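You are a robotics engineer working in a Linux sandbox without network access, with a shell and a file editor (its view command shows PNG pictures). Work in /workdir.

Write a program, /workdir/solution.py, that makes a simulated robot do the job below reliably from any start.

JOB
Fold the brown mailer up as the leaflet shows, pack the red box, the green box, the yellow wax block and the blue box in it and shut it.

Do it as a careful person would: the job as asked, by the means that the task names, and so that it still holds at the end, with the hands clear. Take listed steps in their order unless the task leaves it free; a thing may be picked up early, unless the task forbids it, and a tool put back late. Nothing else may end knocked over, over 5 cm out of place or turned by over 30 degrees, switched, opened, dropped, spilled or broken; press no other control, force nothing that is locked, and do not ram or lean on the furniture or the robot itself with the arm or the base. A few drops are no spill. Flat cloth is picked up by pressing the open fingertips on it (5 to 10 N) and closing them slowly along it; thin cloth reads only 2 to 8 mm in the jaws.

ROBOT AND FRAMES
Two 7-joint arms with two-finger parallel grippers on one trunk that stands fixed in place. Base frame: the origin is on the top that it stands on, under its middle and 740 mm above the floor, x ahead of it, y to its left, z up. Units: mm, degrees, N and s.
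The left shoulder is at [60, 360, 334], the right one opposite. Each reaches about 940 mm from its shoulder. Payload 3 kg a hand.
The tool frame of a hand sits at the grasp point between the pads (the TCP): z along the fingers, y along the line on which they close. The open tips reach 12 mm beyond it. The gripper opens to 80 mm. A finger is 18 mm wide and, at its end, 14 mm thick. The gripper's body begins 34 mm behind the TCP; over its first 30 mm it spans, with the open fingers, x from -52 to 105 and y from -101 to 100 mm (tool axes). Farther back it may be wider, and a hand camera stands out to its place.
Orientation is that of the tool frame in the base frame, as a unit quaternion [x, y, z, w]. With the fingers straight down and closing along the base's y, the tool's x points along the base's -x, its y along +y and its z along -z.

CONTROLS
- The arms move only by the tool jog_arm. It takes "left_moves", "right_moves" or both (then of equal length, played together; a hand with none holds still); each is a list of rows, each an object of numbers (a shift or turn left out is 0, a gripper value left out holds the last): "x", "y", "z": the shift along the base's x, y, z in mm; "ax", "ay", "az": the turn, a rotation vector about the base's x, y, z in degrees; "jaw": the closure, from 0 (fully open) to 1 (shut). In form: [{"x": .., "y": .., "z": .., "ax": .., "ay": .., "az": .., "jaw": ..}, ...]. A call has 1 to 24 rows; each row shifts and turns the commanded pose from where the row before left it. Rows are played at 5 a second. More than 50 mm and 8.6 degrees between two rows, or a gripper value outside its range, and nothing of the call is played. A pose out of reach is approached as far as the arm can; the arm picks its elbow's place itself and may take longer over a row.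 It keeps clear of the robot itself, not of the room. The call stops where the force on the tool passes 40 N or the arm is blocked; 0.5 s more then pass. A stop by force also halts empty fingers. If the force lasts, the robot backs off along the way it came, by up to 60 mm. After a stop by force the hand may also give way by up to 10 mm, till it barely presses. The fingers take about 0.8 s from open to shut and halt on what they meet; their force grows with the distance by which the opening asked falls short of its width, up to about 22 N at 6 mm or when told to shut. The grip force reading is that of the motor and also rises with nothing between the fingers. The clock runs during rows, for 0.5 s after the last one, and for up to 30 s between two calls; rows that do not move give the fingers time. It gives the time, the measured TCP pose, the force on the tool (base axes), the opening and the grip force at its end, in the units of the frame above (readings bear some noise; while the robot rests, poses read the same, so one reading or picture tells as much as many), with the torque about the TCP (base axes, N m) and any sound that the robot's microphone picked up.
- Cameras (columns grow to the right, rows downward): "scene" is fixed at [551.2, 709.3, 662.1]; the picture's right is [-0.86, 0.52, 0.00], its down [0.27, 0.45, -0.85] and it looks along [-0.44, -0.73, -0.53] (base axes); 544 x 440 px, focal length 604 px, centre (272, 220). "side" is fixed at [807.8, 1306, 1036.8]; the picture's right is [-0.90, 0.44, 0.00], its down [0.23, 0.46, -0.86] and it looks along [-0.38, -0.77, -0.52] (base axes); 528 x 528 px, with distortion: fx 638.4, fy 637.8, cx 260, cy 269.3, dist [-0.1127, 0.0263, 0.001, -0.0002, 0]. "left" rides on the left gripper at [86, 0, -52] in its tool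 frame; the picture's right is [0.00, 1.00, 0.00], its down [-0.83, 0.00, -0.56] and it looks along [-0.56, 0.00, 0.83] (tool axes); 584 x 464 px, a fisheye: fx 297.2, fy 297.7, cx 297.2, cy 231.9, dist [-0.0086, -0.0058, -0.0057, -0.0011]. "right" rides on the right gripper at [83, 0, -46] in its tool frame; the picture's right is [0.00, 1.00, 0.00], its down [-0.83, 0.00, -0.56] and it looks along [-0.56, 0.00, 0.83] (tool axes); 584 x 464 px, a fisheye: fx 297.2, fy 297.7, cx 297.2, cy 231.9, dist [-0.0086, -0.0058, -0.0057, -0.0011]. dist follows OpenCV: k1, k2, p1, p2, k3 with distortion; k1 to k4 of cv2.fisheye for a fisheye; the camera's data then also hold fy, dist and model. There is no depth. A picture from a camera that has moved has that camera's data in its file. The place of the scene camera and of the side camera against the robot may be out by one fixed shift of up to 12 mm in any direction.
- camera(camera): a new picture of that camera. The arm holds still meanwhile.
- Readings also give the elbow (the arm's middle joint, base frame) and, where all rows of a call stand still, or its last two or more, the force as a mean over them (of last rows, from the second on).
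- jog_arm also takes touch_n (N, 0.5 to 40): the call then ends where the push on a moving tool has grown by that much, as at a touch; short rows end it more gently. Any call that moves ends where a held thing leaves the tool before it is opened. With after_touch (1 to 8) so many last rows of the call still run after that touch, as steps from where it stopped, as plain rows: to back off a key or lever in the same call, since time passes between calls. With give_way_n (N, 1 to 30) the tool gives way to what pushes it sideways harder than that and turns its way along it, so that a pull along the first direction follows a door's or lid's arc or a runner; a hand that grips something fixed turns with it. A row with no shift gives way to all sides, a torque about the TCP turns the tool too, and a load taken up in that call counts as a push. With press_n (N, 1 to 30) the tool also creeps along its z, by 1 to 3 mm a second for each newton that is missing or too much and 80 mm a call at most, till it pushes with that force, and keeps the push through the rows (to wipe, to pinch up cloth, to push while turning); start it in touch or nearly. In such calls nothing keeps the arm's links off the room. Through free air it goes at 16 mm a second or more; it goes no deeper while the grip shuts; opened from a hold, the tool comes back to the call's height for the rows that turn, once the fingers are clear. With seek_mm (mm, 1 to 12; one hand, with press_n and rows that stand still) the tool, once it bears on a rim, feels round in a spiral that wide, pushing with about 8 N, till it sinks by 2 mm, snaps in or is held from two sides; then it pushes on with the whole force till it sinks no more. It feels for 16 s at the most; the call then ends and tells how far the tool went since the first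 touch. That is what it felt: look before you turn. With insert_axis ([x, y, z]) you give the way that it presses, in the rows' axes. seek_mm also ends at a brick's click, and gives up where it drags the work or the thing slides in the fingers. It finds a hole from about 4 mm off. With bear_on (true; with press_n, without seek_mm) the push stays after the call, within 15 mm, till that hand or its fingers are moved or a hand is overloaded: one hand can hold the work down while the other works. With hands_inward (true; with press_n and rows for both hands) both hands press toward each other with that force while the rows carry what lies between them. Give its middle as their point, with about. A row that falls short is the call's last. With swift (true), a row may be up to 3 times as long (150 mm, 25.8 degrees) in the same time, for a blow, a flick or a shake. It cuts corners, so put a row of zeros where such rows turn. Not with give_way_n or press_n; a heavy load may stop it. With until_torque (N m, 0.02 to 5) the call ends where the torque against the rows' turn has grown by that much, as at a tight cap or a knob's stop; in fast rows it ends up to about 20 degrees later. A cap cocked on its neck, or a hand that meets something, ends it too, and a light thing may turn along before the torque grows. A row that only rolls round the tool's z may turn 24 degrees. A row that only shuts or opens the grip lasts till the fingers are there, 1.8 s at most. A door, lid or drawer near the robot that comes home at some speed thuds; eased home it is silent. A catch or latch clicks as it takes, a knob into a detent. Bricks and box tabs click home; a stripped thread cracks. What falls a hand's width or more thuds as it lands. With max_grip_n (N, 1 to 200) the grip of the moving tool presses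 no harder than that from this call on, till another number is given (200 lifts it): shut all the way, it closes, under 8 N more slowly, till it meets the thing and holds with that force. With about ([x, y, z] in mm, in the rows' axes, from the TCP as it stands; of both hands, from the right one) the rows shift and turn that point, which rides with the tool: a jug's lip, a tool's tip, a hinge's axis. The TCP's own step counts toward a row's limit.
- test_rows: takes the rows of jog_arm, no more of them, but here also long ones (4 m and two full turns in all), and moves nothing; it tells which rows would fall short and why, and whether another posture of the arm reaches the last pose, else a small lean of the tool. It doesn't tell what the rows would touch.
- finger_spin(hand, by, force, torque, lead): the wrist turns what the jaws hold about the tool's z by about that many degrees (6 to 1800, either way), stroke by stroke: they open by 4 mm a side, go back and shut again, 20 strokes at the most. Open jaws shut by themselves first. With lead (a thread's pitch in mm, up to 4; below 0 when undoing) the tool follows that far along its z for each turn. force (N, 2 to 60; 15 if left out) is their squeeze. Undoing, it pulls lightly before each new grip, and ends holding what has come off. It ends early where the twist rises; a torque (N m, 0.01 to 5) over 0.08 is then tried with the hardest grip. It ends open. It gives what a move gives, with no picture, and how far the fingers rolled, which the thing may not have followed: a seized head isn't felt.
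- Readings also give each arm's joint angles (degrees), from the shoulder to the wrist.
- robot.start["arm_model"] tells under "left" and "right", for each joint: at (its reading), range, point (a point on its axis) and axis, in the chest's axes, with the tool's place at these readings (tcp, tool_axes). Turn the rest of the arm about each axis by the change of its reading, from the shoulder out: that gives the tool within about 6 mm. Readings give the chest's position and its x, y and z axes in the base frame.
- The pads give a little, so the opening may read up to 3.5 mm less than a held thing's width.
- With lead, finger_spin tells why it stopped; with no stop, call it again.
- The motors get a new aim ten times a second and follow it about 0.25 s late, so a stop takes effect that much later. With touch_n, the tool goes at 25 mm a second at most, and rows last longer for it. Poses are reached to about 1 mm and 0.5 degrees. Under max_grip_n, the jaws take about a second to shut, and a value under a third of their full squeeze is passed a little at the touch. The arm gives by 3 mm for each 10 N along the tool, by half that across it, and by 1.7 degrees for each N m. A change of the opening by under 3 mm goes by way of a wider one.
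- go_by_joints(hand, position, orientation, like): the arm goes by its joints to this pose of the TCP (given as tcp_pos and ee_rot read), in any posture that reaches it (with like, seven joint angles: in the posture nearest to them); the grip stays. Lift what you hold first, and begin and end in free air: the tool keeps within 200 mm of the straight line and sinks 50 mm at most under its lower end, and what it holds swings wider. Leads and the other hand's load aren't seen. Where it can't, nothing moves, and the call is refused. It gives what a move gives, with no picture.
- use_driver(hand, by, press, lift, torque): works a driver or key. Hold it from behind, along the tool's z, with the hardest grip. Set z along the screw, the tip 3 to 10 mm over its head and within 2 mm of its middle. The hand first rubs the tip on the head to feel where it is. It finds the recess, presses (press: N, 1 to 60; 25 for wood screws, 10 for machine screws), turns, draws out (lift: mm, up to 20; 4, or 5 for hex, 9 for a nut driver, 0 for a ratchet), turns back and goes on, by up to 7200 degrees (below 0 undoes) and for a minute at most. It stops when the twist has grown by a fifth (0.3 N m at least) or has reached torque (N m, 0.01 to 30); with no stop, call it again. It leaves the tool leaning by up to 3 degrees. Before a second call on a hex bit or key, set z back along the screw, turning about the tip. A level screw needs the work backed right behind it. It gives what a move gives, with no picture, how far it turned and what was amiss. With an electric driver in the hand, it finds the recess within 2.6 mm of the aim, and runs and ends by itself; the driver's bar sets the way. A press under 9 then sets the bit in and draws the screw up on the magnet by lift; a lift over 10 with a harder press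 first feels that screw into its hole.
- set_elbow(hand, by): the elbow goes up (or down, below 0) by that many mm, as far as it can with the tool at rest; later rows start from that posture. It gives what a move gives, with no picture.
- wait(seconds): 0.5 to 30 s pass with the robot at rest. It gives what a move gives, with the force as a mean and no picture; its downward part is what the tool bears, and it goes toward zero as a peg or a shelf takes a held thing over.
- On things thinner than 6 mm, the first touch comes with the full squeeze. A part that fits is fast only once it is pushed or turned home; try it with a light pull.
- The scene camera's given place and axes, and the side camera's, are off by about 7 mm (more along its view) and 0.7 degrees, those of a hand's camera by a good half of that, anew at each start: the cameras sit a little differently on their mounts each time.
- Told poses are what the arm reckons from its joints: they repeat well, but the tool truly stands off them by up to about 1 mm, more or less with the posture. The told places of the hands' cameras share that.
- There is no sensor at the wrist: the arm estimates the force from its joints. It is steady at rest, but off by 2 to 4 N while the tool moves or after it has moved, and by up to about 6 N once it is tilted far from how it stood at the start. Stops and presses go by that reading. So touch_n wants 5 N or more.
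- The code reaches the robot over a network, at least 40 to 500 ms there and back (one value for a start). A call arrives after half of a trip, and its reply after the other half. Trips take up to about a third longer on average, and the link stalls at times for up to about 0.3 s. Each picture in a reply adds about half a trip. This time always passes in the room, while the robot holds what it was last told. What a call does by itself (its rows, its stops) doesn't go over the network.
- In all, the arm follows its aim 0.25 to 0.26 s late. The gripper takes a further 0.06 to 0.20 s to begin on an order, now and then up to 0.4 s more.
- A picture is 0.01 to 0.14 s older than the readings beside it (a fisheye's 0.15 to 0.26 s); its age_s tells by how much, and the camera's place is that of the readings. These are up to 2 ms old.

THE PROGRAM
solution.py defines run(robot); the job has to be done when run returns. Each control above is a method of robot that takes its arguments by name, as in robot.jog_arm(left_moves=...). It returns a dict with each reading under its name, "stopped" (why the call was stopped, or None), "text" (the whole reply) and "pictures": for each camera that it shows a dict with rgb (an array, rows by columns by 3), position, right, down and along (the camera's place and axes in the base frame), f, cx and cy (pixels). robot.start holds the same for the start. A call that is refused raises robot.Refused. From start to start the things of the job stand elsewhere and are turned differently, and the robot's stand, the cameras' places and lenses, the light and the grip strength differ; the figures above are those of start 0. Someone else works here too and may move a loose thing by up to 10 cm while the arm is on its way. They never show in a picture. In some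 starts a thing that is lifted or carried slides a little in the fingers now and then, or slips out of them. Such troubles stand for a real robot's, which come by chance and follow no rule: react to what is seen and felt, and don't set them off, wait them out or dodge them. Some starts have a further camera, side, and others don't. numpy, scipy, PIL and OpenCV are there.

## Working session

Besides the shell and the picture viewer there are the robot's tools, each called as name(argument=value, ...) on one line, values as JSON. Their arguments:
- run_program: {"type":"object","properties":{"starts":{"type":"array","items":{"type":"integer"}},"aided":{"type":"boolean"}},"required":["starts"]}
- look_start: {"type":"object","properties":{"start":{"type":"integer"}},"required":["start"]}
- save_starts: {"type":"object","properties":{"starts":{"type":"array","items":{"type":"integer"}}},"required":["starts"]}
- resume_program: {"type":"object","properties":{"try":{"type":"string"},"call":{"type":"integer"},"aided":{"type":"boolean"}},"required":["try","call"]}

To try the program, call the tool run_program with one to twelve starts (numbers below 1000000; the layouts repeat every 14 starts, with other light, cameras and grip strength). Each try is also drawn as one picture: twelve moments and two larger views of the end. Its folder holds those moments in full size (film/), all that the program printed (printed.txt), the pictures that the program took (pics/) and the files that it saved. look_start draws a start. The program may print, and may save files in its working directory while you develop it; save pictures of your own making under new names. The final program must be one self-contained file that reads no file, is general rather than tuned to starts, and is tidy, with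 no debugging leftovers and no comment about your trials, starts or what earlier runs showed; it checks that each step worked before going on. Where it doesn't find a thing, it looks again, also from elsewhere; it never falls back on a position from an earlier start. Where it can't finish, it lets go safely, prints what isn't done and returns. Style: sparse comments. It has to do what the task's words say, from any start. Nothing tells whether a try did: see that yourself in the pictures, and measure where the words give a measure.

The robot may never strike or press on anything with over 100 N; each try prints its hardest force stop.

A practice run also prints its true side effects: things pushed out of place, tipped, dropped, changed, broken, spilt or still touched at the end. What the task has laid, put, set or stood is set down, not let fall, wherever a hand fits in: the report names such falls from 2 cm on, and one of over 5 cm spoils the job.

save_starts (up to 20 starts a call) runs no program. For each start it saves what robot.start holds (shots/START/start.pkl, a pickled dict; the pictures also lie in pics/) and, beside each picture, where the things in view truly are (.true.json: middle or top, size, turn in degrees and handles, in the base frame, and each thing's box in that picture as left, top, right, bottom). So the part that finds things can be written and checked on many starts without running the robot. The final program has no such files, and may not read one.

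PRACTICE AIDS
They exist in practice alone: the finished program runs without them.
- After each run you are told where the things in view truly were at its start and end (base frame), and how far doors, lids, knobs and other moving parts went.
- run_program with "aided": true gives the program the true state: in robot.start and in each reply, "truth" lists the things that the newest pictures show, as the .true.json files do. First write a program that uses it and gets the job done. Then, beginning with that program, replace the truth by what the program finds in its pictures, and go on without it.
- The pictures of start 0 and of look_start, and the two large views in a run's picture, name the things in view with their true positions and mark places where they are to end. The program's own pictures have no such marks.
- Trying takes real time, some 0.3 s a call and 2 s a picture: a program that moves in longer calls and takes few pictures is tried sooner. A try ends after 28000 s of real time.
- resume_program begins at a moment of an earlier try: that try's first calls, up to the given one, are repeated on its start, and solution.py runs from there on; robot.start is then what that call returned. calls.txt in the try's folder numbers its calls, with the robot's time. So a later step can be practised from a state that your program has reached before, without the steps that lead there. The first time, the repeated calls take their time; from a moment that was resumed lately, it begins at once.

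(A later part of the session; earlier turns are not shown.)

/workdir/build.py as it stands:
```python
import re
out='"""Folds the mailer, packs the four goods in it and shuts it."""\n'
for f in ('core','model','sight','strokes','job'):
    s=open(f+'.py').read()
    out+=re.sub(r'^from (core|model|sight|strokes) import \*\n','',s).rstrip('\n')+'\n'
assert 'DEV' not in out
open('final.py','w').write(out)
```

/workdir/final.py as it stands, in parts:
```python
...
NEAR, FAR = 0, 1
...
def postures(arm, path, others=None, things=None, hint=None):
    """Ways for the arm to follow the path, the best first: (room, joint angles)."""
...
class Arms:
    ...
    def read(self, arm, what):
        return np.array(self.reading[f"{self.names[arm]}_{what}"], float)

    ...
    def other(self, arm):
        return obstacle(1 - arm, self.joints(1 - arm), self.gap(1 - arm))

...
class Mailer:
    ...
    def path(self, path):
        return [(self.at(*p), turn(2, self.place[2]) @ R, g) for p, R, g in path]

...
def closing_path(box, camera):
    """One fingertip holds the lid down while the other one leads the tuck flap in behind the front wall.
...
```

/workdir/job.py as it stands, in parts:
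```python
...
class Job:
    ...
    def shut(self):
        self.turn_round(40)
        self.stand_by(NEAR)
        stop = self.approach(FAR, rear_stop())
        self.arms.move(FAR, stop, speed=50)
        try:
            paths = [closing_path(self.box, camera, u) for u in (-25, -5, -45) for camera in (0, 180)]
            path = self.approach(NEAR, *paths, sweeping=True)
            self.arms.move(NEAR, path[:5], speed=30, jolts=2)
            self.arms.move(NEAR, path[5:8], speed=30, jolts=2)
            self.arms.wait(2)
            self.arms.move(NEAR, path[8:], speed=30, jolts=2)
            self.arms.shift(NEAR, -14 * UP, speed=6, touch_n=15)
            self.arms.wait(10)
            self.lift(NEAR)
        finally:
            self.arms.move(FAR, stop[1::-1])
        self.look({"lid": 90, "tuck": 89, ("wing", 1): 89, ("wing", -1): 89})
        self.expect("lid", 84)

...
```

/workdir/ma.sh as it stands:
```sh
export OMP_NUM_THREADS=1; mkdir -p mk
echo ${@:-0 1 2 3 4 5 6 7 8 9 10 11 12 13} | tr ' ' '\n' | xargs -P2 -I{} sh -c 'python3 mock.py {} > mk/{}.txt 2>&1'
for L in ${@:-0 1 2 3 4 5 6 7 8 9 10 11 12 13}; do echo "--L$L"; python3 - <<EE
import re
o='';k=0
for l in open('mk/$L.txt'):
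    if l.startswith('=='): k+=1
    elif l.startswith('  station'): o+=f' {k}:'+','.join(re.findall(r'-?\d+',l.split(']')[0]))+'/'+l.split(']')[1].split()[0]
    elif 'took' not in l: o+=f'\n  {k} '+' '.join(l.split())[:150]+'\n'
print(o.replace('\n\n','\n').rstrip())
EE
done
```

```bash
cd /workdir && python3 - <<'E'
s=open('job.py').read()
old='''        try:
            paths = [closing_path(self.box, camera, u) for u in (-25, -5, -45) for camera in (0, 180)]
'''
new='''        for u in (-25, -5, -45):
            paths = [closing_path(self.box, camera, u) for camera in (0, 180)]
            if any(room > -5 for path in paths for room, _ in postures(NEAR, self.box.path(path), self.arms.other(NEAR))):
                break
        try:
'''
assert old in s
open('job.py','w').write(s.replace(old,new))
E
grep -n "closing_path" mock.py; timeout 400 ./ma.sh 12 1 2>&1 | grep -v "way \[\|steered" | cut -c1-200; python3 build.py && cp final.py solution.py && python3 -c "import solution"
```

```text
--L12
 2:70,-140,-88/11.1 2:125,-150,-88/12.0 2:182,-155,-88/10.4 3:255,-161,78/7.7
 3:255,-169,72/5.0 4:265,-180,100/9.2
  4 plan F 0 [263.4 -18. 112. ] 4
  4 MOCK tight 182 F 1 23 [271.9 -66.6 42. ] [ 63. 23. 0. 140. -0. 17. -106.] {'other': 1}
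  4 MOCK tight 184 F 0 23 [263.4 -18. 112. ] [ 61. 6. 0. 151. -0. 23. -108.] {'other': 0}
 5:280,-180,94/12.0 6:250,-53,96/4.7
  6 plan N 0 [ 246.4 -217.5 107.1] 5
 7:260,-105,112/12.0 9:265,-101,88/12.0 10:223,-45,-86/3.9
  18 plan F 0 [304.4 30.9 58. ] 4
  18 The mailer is folded, packed and shut.
  18 1030.8 472
--L1
 2:119,-170,-99/5.5
  2 plan F 0 [ 156.6 -169.9 14.1] 6
  2 plan N 0 [ 294.4 -197.8 216.1] 6
 2:166,-172,-99/10.1 2:201,-170,-99/10.6 3:255,-165,90/7.7
 3:263,-165,84/7.7 4:280,-217,88/10.0 6:280,-53,90/7.1 7:260,-105,112/12.0 9:265,-101,88/12.0 10:238,-45,-86/7.4
  18 The mailer is folded, packed and shut.
  18 991.7 453
```

run_program(starts=[212,214,222,225])

```text
start 212: the program ran to its end; ended at 1366 s after 660 calls; force stops 0; side effects: none; picture: runs/090_start212/film.png
truly, at the start (base frame, mm): brown mailer middle [174.0, -150.0, 2.0], turned 71.0 degrees; red box middle [69.0, 198.0, 22.0], turned 80.0 degrees; brown mailer inside top [170.0, -148.0, 3.0], turned 71.0 degrees; green box middle [2.0, 210.0, 22.0], turned 80.0 degrees; yellow wax block middle [199.0, 175.0, 21.0], turned 80.0 degrees; blue box middle [135.0, 187.0, 21.0], turned 80.0 degrees
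truly, at the end (base frame, mm): brown mailer middle [239.0, -42.0, 2.0], turned -87.0 degrees; red box middle [232.0, 19.0, 13.0], turned 4.0 degrees; brown mailer inside top [243.0, -42.0, 3.0], turned -87.0 degrees; green box middle [240.0, -16.0, 13.0], turned 4.0 degrees; yellow wax block middle [242.0, -53.0, 12.0], turned 4.0 degrees; blue box middle [244.0, -89.0, 12.0], turned 3.0 degrees; brown mailer left wall top middle [233.0, 58.0, 65.0], turned to 80.1 degrees (shut 90.0, open 0.0); brown mailer left back ear middle [268.0, 60.0, 31.0], turned to 89.6 degrees (shut 90.0, open 0.0); brown mailer left lid wing middle [234.0, 50.0, 39.0], turned to 89.1 degrees (shut 90.0, open 0.0); brown mailer lid middle [239.0, -42.0, 62.0], turned to 90.9 degrees (shut 90.0, open 0.0); brown mailer left inner wall middle [234.0, 54.0, 35.0], turned to 99.2 degrees (shut 90.0, open 0.0); brown mailer back wall middle [302.0, -39.0, 33.0], turned to 91.2 degrees (shut 90.0, open 0.0); brown mailer left outer wall middle [233.0, 61.0, 33.0], turned to 89.6 degrees (shut 90.0, open 0.0); brown mailer left front ear middle [196.0, 55.0, 34.0], turned to 89.5 degrees (shut 90.0, open 0.0); brown mailer right wall top middle [245.0, -142.0, 65.0], turned to 81.5 degrees (shut 90.0, open 0.0); brown mailer front wall middle [173.0, -46.0, 33.0], turned to 85.5 degrees (shut 90.0, open 0.0)
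truly, parts that move: brown mailer front wall turns from 90 (shut) to 0 (open) degrees: 0 at the start, 0 to 143.9 on the way, 85.5 at the end; brown mailer right front ear turns from 90 (shut) to 0 (open) degrees: -0 at the start, -21 to 143.2 on the way, 89.5 at the end; brown mailer left front ear turns from 90 (shut) to 0 (open) degrees: -0 at the start, -20.2 to 142.3 on the way, 89.5 at the end; brown mailer right outer wall turns from 90 (shut) to 0 (open) degrees: 0 at the start, 0 to 90.4 on the way, 89.6 at the end; brown mailer right wall top turns from 90 (shut) to 0 (open) degrees: 0 at the start, 0 to 93.4 on the way, 81.5 at the end; brown mailer left outer wall turns from 90 (shut) to 0 (open) degrees: 0 at the start, 0 to 90.7 on the way, 89.6 at the end; brown mailer right inner wall turns from 90 (shut) to 0 (open) degrees: 0 at the start, 0 to 119.8 on the way, 97.2 at the end; brown mailer back wall turns from 90 (shut) to 0 (open) degrees: -0 at the start, -0 to 136.8 on the way, 91.2 at the end
While packing the red box, the red box isn't in the hand; trying again.
While packing the red box, the red box isn't in the hand; trying again.
While packing the green box, the green box isn't in the hand; trying again.
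While packing the green box, the right arm fell short; trying again.
The mailer is folded, packed and shut.

start 214: the program ran to its end; ended at 1865 s after 761 calls; force stops 8, the hardest at 48 N; side effects: none; picture: runs/090_start214/film.png
truly, at the start (base frame, mm): brown mailer middle [50.0, 169.0, 2.0], turned -84.0 degrees; red box middle [141.0, -206.0, 22.0], turned -87.0 degrees; brown mailer inside top [54.0, 170.0, 3.0], turned -84.0 degrees; green box middle [209.0, -203.0, 22.0], turned -87.0 degrees; yellow wax block middle [10.0, -212.0, 21.0], turned -87.0 degrees; blue box middle [74.0, -209.0, 21.0], turned -87.0 degrees; mailer leaflet middle [522.0, 81.0, 133.0], turned -79.0 degrees; teal t-shirt middle [426.0, -388.0, 35.0], its own corners (two of the hem, then the upper outer ends) [[431.0, -307.0, 2.0], [449.0, -383.0, 1.0], [328.0, -404.0, 1.0], [499.0, -327.0, 3.0]], the middle of its top edge [374.0, -480.0, 2.0], 17% lying open; yellow cloth middle [338.0, -612.0, 13.0], its own corners [[389.0, -664.0, 5.0], [432.0, -559.0, 1.0], [262.0, -519.0, 1.0], [246.0, -716.0, 1.0]], 40% lying open; brown mailer right lid wing middle [252.0, 75.0, 2.0], turned to 0.0 degrees (shut 90.0, open 0.0); red towel middle [125.0, -609.0, 19.0], its own corners [[29.0, -660.0, 18.0], [54.0, -528.0, 3.0], [64.0, -531.0, 18.0], [149.0, -681.0, 41.0]], 29% lying open; brown mailer tuck flap middle [329.0, 199.0, 2.0], turned to -0.0 degrees (shut 90.0, open 0.0); brown mailer right back ear middle [158.0, 51.0, 2.0], turned to 0.0 degrees (shut 90.0, open 0.0); brown mailer lid middle [239.0, 189.0, 2.0], turned to 0.0 degrees (shut 90.0, open 0.0)
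truly, at the end (base frame, mm): brown mailer middle [122.0, 65.0, 2.0], turned -96.0 degrees; red box middle [108.0, 3.0, 13.0], turned -12.0 degrees; brown mailer inside top [126.0, 65.0, 3.0], turned -96.0 degrees; green box middle [118.0, 40.0, 13.0], turned 169.0 degrees; yellow wax block middle [113.0, 82.0, 12.0], turned -2.0 degrees; blue box middle [106.0, 124.0, 12.0], turned 5.0 degrees; teal t-shirt middle [426.0, -388.0, 35.0], its own corners (two of the hem, then the upper outer ends) [[431.0, -307.0, 2.0], [449.0, -383.0, 1.0], [328.0, -404.0, 1.0], [499.0, -327.0, 3.0]], the middle of its top edge [374.0, -480.0, 2.0], 17% lying open; brown mailer right lid wing middle [201.0, -39.0, 129.0], turned to 81.8 degrees (shut 90.0, open 0.0); brown mailer tuck flap middle [249.0, 53.0, 188.0], turned to 70.0 degrees (shut 90.0, open 0.0); order board middle [104.0, -207.0, 6.0], turned -87.0 degrees; brown mailer lid middle [228.0, 55.0, 115.0], turned to -31.0 degrees (shut 90.0, open 0.0)
truly, parts that move: brown mailer right lid wing turns from 90 (shut) to 0 (open) degrees: 0 at the start, -1 to 141.1 on the way, 81.8 at the end; brown mailer tuck flap turns from 90 (shut) to 0 (open) degrees: -0 at the start, -14.4 to 115.9 on the way, 70 at the end; brown mailer right back ear turns from 90 (shut) to 0 (open) degrees: 0 at the start, -0.2 to 141.2 on the way, 89.5 at the end; brown mailer lid turns from 90 (shut) to 0 (open) degrees: 0 at the start, -58 to 19.2 on the way, -31 at the end; brown mailer left lid wing turns from 90 (shut) to 0 (open) degrees: 0 at the start, -0.1 to 161.2 on the way, 88.6 at the end; brown mailer back wall turns from 90 (shut) to 0 (open) degrees: -0 at the start, -0 to 134.1 on the way, 84.6 at the end; brown mailer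 left back ear turns from 90 (shut) to 0 (open) degrees: 0 at the start, -0.1 to 141.4 on the way, 89.5 at the end; brown mailer right outer wall turns from 90 (shut) to 0 (open) degrees: 0 at the start, 0 to 90.8 on the way, 89.6 at the end
While leading the wings in, the left arm stopped in row 6 (left hand): the force on the tool passed its limit at 46 N (the readings are from after the stop); the commanded pose is now the measured one; trying again.
While leading the wings in, the left arm stopped in row 8 (left hand): the force on the tool passed its limit at 43 N (the readings are from after the stop); the commanded pose is now the measured one; trying again.
While leading the wings in, the right arm finds no free way; trying again.
Stopped: the right arm finds no free way. Not done: leading the wings in, shutting the lid.

start 222: the program ran to its end; ended at 441 s after 184 calls; force stops 1, the hardest at 40 N; side effects: none; picture: runs/090_start222/film.png
truly, at the start (base frame, mm): brown mailer middle [42.0, 193.0, 2.0], turned -92.0 degrees; red box middle [151.0, -174.0, 22.0], turned -81.0 degrees; brown mailer inside top [46.0, 193.0, 3.0], turned -92.0 degrees; green box middle [218.0, -163.0, 22.0], turned -81.0 degrees; yellow wax block middle [21.0, -195.0, 21.0], turned -81.0 degrees; blue box middle [85.0, -184.0, 21.0], turned -81.0 degrees; mailer leaflet middle [506.0, 104.0, 133.0], turned -105.0 degrees; teal t-shirt middle [426.0, -388.0, 35.0], its own corners (two of the hem, then the upper outer ends) [[431.0, -307.0, 2.0], [449.0, -383.0, 1.0], [328.0, -404.0, 1.0], [499.0, -327.0, 3.0]], the middle of its top edge [374.0, -480.0, 2.0], 17% lying open; brown mailer tuck flap middle [322.0, 183.0, 2.0], turned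 to -0.0 degrees (shut 90.0, open 0.0)
truly, at the end (base frame, mm): brown mailer middle [145.0, 147.0, 2.0], turned -87.0 degrees; red box middle [151.0, -174.0, 22.0], turned -81.0 degrees; brown mailer inside top [149.0, 147.0, 3.0], turned -87.0 degrees; green box middle [218.0, -163.0, 22.0], turned -81.0 degrees; yellow wax block middle [21.0, -195.0, 21.0], turned -81.0 degrees; blue box middle [85.0, -184.0, 21.0], turned -81.0 degrees; brown mailer tuck flap middle [299.0, 155.0, 194.0], turned to -20.2 degrees (shut 90.0, open 0.0); brown mailer lid middle [253.0, 153.0, 119.0], turned to -9.4 degrees (shut 90.0, open 0.0); brown mailer left lid wing middle [247.0, 268.0, 120.0], turned to 0.1 degrees (shut 90.0, open 0.0); brown mailer right lid wing middle [260.0, 37.0, 120.0], turned to 0.1 degrees (shut 90.0, open 0.0); brown mailer back wall middle [218.0, 151.0, 32.0], turned to 74.1 degrees (shut 90.0, open 0.0); brown mailer left back ear middle [210.0, 279.0, 31.0], turned to -0.1 degrees (shut 90.0, open 0.0); brown mailer right back ear middle [224.0, 22.0, 31.0], turned to -0.1 degrees (shut 90.0, open 0.0); mailer leaflet middle [516.0, 101.0, 133.0], turned -105.0 degrees; brown mailer left outer wall middle [138.0, 281.0, 2.0], turned to 0.1 degrees (shut 90.0, open 0.0); brown mailer left wall top middle [136.0, 316.0, 2.0], turned to -0.0 degrees (shut 90.0, open 0.0)
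truly, parts that move: brown mailer tuck flap turns from 90 (shut) to 0 (open) degrees: -0 at the start, -20.2 to 4.6 on the way, -20.2 at the end; brown mailer right lid wing turns from 90 (shut) to 0 (open) degrees: 0 at the start, 0 to 0.1 on the way, 0.1 at the end; brown mailer lid turns from 90 (shut) to 0 (open) degrees: 0 at the start, -30.7 to 18 on the way, -9.4 at the end; brown mailer left lid wing turns from 90 (shut) to 0 (open) degrees: 0 at the start, 0 to 0.1 on the way, 0.1 at the end; brown mailer back wall turns from 90 (shut) to 0 (open) degrees: -0 at the start, -0 to 133.8 on the way, 74.1 at the end; brown mailer right back ear turns from 90 (shut) to 0 (open) degrees: 0 at the start, -0.1 to 0.1 on the way, -0.1 at the end; brown mailer left back ear turns from 90 (shut) to 0 (open) degrees: 0 at the start, -0.1 to 0.1 on the way, -0.1 at the end; brown mailer right outer wall turns from 90 (shut) to 0 (open) degrees: 0 at the start, 0 to 0.5 on the way, 0.1 at the end
While raising the front wall, the mailer wasn't gripped; trying again.
Stopped: the left arm finds no free way. Not done: raising the front wall, folding a pair of ears in, raising a side wall, rolling a side wall in, turning the mailer for packing, packing the red box, packing the green box, packing the yellow wax block, packing the blue box, bending the wings, bending the tuck flap, leading the wings in, shutting the lid.

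start 225: the program ran to its end; ended at 1423 s after 646 calls; force stops 3, the hardest at 40 N; side effects: none; picture: runs/090_start225/film.png
truly, at the start (base frame, mm): brown mailer middle [134.0, 179.0, 2.0], turned -81.0 degrees; red box middle [200.0, -151.0, 22.0], turned -92.0 degrees; brown mailer inside top [138.0, 179.0, 3.0], turned -81.0 degrees; green box middle [268.0, -153.0, 22.0], turned -92.0 degrees; yellow wax block middle [69.0, -147.0, 21.0], turned -92.0 degrees; blue box middle [134.0, -149.0, 21.0], turned -92.0 degrees; mailer leaflet middle [548.0, 160.0, 133.0], turned -91.0 degrees; teal t-shirt middle [476.0, -338.0, 35.0], its own corners (two of the hem, then the upper outer ends) [[481.0, -257.0, 2.0], [499.0, -333.0, 1.0], [378.0, -354.0, 1.0], [549.0, -277.0, 3.0]], the middle of its top edge [424.0, -430.0, 2.0], 17% lying open; brown mailer tuck flap middle [411.0, 222.0, 2.0], turned to -0.0 degrees (shut 90.0, open 0.0); brown mailer lid middle [322.0, 208.0, 2.0], turned to 0.0 degrees (shut 90.0, open 0.0); brown mailer right lid wing middle [341.0, 94.0, 2.0], turned to 0.0 degrees (shut 90.0, open 0.0); brown mailer left lid wing middle [305.0, 322.0, 2.0], turned to 0.0 degrees (shut 90.0, open 0.0); brown mailer back wall middle [229.0, 194.0, 2.0], turned to -0.0 degrees (shut 90.0, open 0.0); yellow cloth middle [388.0, -562.0, 13.0], its own corners [[439.0, -614.0, 5.0], [482.0, -509.0, 1.0], [312.0, -469.0, 1.0], [296.0, -666.0, 1.0]], 40% lying open; brown mailer right back ear middle [247.0, 66.0, 2.0], turned to 0.0 degrees (shut 90.0, open 0.0); brown mailer left back ear middle [208.0, 320.0, 2.0], turned to 0.0 degrees (shut 90.0, open 0.0)
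truly, at the end (base frame, mm): brown mailer middle [224.0, 46.0, 2.0], turned -94.0 degrees; red box middle [220.0, -16.0, 13.0], turned -5.0 degrees; brown mailer inside top [228.0, 45.0, 3.0], turned -94.0 degrees; green box middle [226.0, 20.0, 13.0], turned -4.0 degrees; yellow wax block middle [227.0, 57.0, 12.0], turned -4.0 degrees; blue box middle [229.0, 94.0, 12.0], turned -3.0 degrees; brown mailer right wall top middle [216.0, -54.0, 65.0], turned to 78.8 degrees (shut 90.0, open 0.0); brown mailer right back ear middle [251.0, -57.0, 31.0], turned to 89.6 degrees (shut 90.0, open 0.0); brown mailer right lid wing middle [217.0, -46.0, 39.0], turned to 89.1 degrees (shut 90.0, open 0.0); brown mailer back wall middle [287.0, 41.0, 33.0], turned to 91.2 degrees (shut 90.0, open 0.0); brown mailer lid middle [224.0, 46.0, 62.0], turned to 90.9 degrees (shut 90.0, open 0.0); brown mailer right inner wall middle [217.0, -50.0, 35.0], turned to 100.4 degrees (shut 90.0, open 0.0); brown mailer right outer wall middle [216.0, -57.0, 33.0], turned to 89.7 degrees (shut 90.0, open 0.0); brown mailer right front ear middle [179.0, -51.0, 34.0], turned to 89.5 degrees (shut 90.0, open 0.0); brown mailer left wall top middle [231.0, 146.0, 65.0], turned to 80.0 degrees (shut 90.0, open 0.0); brown mailer front wall middle [158.0, 51.0, 33.0], turned to 85.5 degrees (shut 90.0, open 0.0)
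truly, parts that move: brown mailer tuck flap turns from 90 (shut) to 0 (open) degrees: -0 at the start, -8.1 to 107.2 on the way, 88.6 at the end; brown mailer lid turns from 90 (shut) to 0 (open) degrees: 0 at the start, -29.6 to 90.9 on the way, 90.9 at the end; brown mailer right lid wing turns from 90 (shut) to 0 (open) degrees: 0 at the start, -0.9 to 147.4 on the way, 89.1 at the end; brown mailer left lid wing turns from 90 (shut) to 0 (open) degrees: 0 at the start, -0.5 to 148.8 on the way, 84.9 at the end; brown mailer back wall turns from 90 (shut) to 0 (open) degrees: -0 at the start, -0 to 135 on the way, 91.2 at the end; brown mailer right back ear turns from 90 (shut) to 0 (open) degrees: 0 at the start, -1.4 to 142.5 on the way, 89.6 at the end; brown mailer left back ear turns from 90 (shut) to 0 (open) degrees: 0 at the start, -1.4 to 143.4 on the way, 89.6 at the end; brown mailer right inner wall turns from 90 (shut) to 0 (open) degrees: 0 at the start, 0 to 112.1 on the way, 100.4 at the end
The mailer is folded, packed and shut.
```

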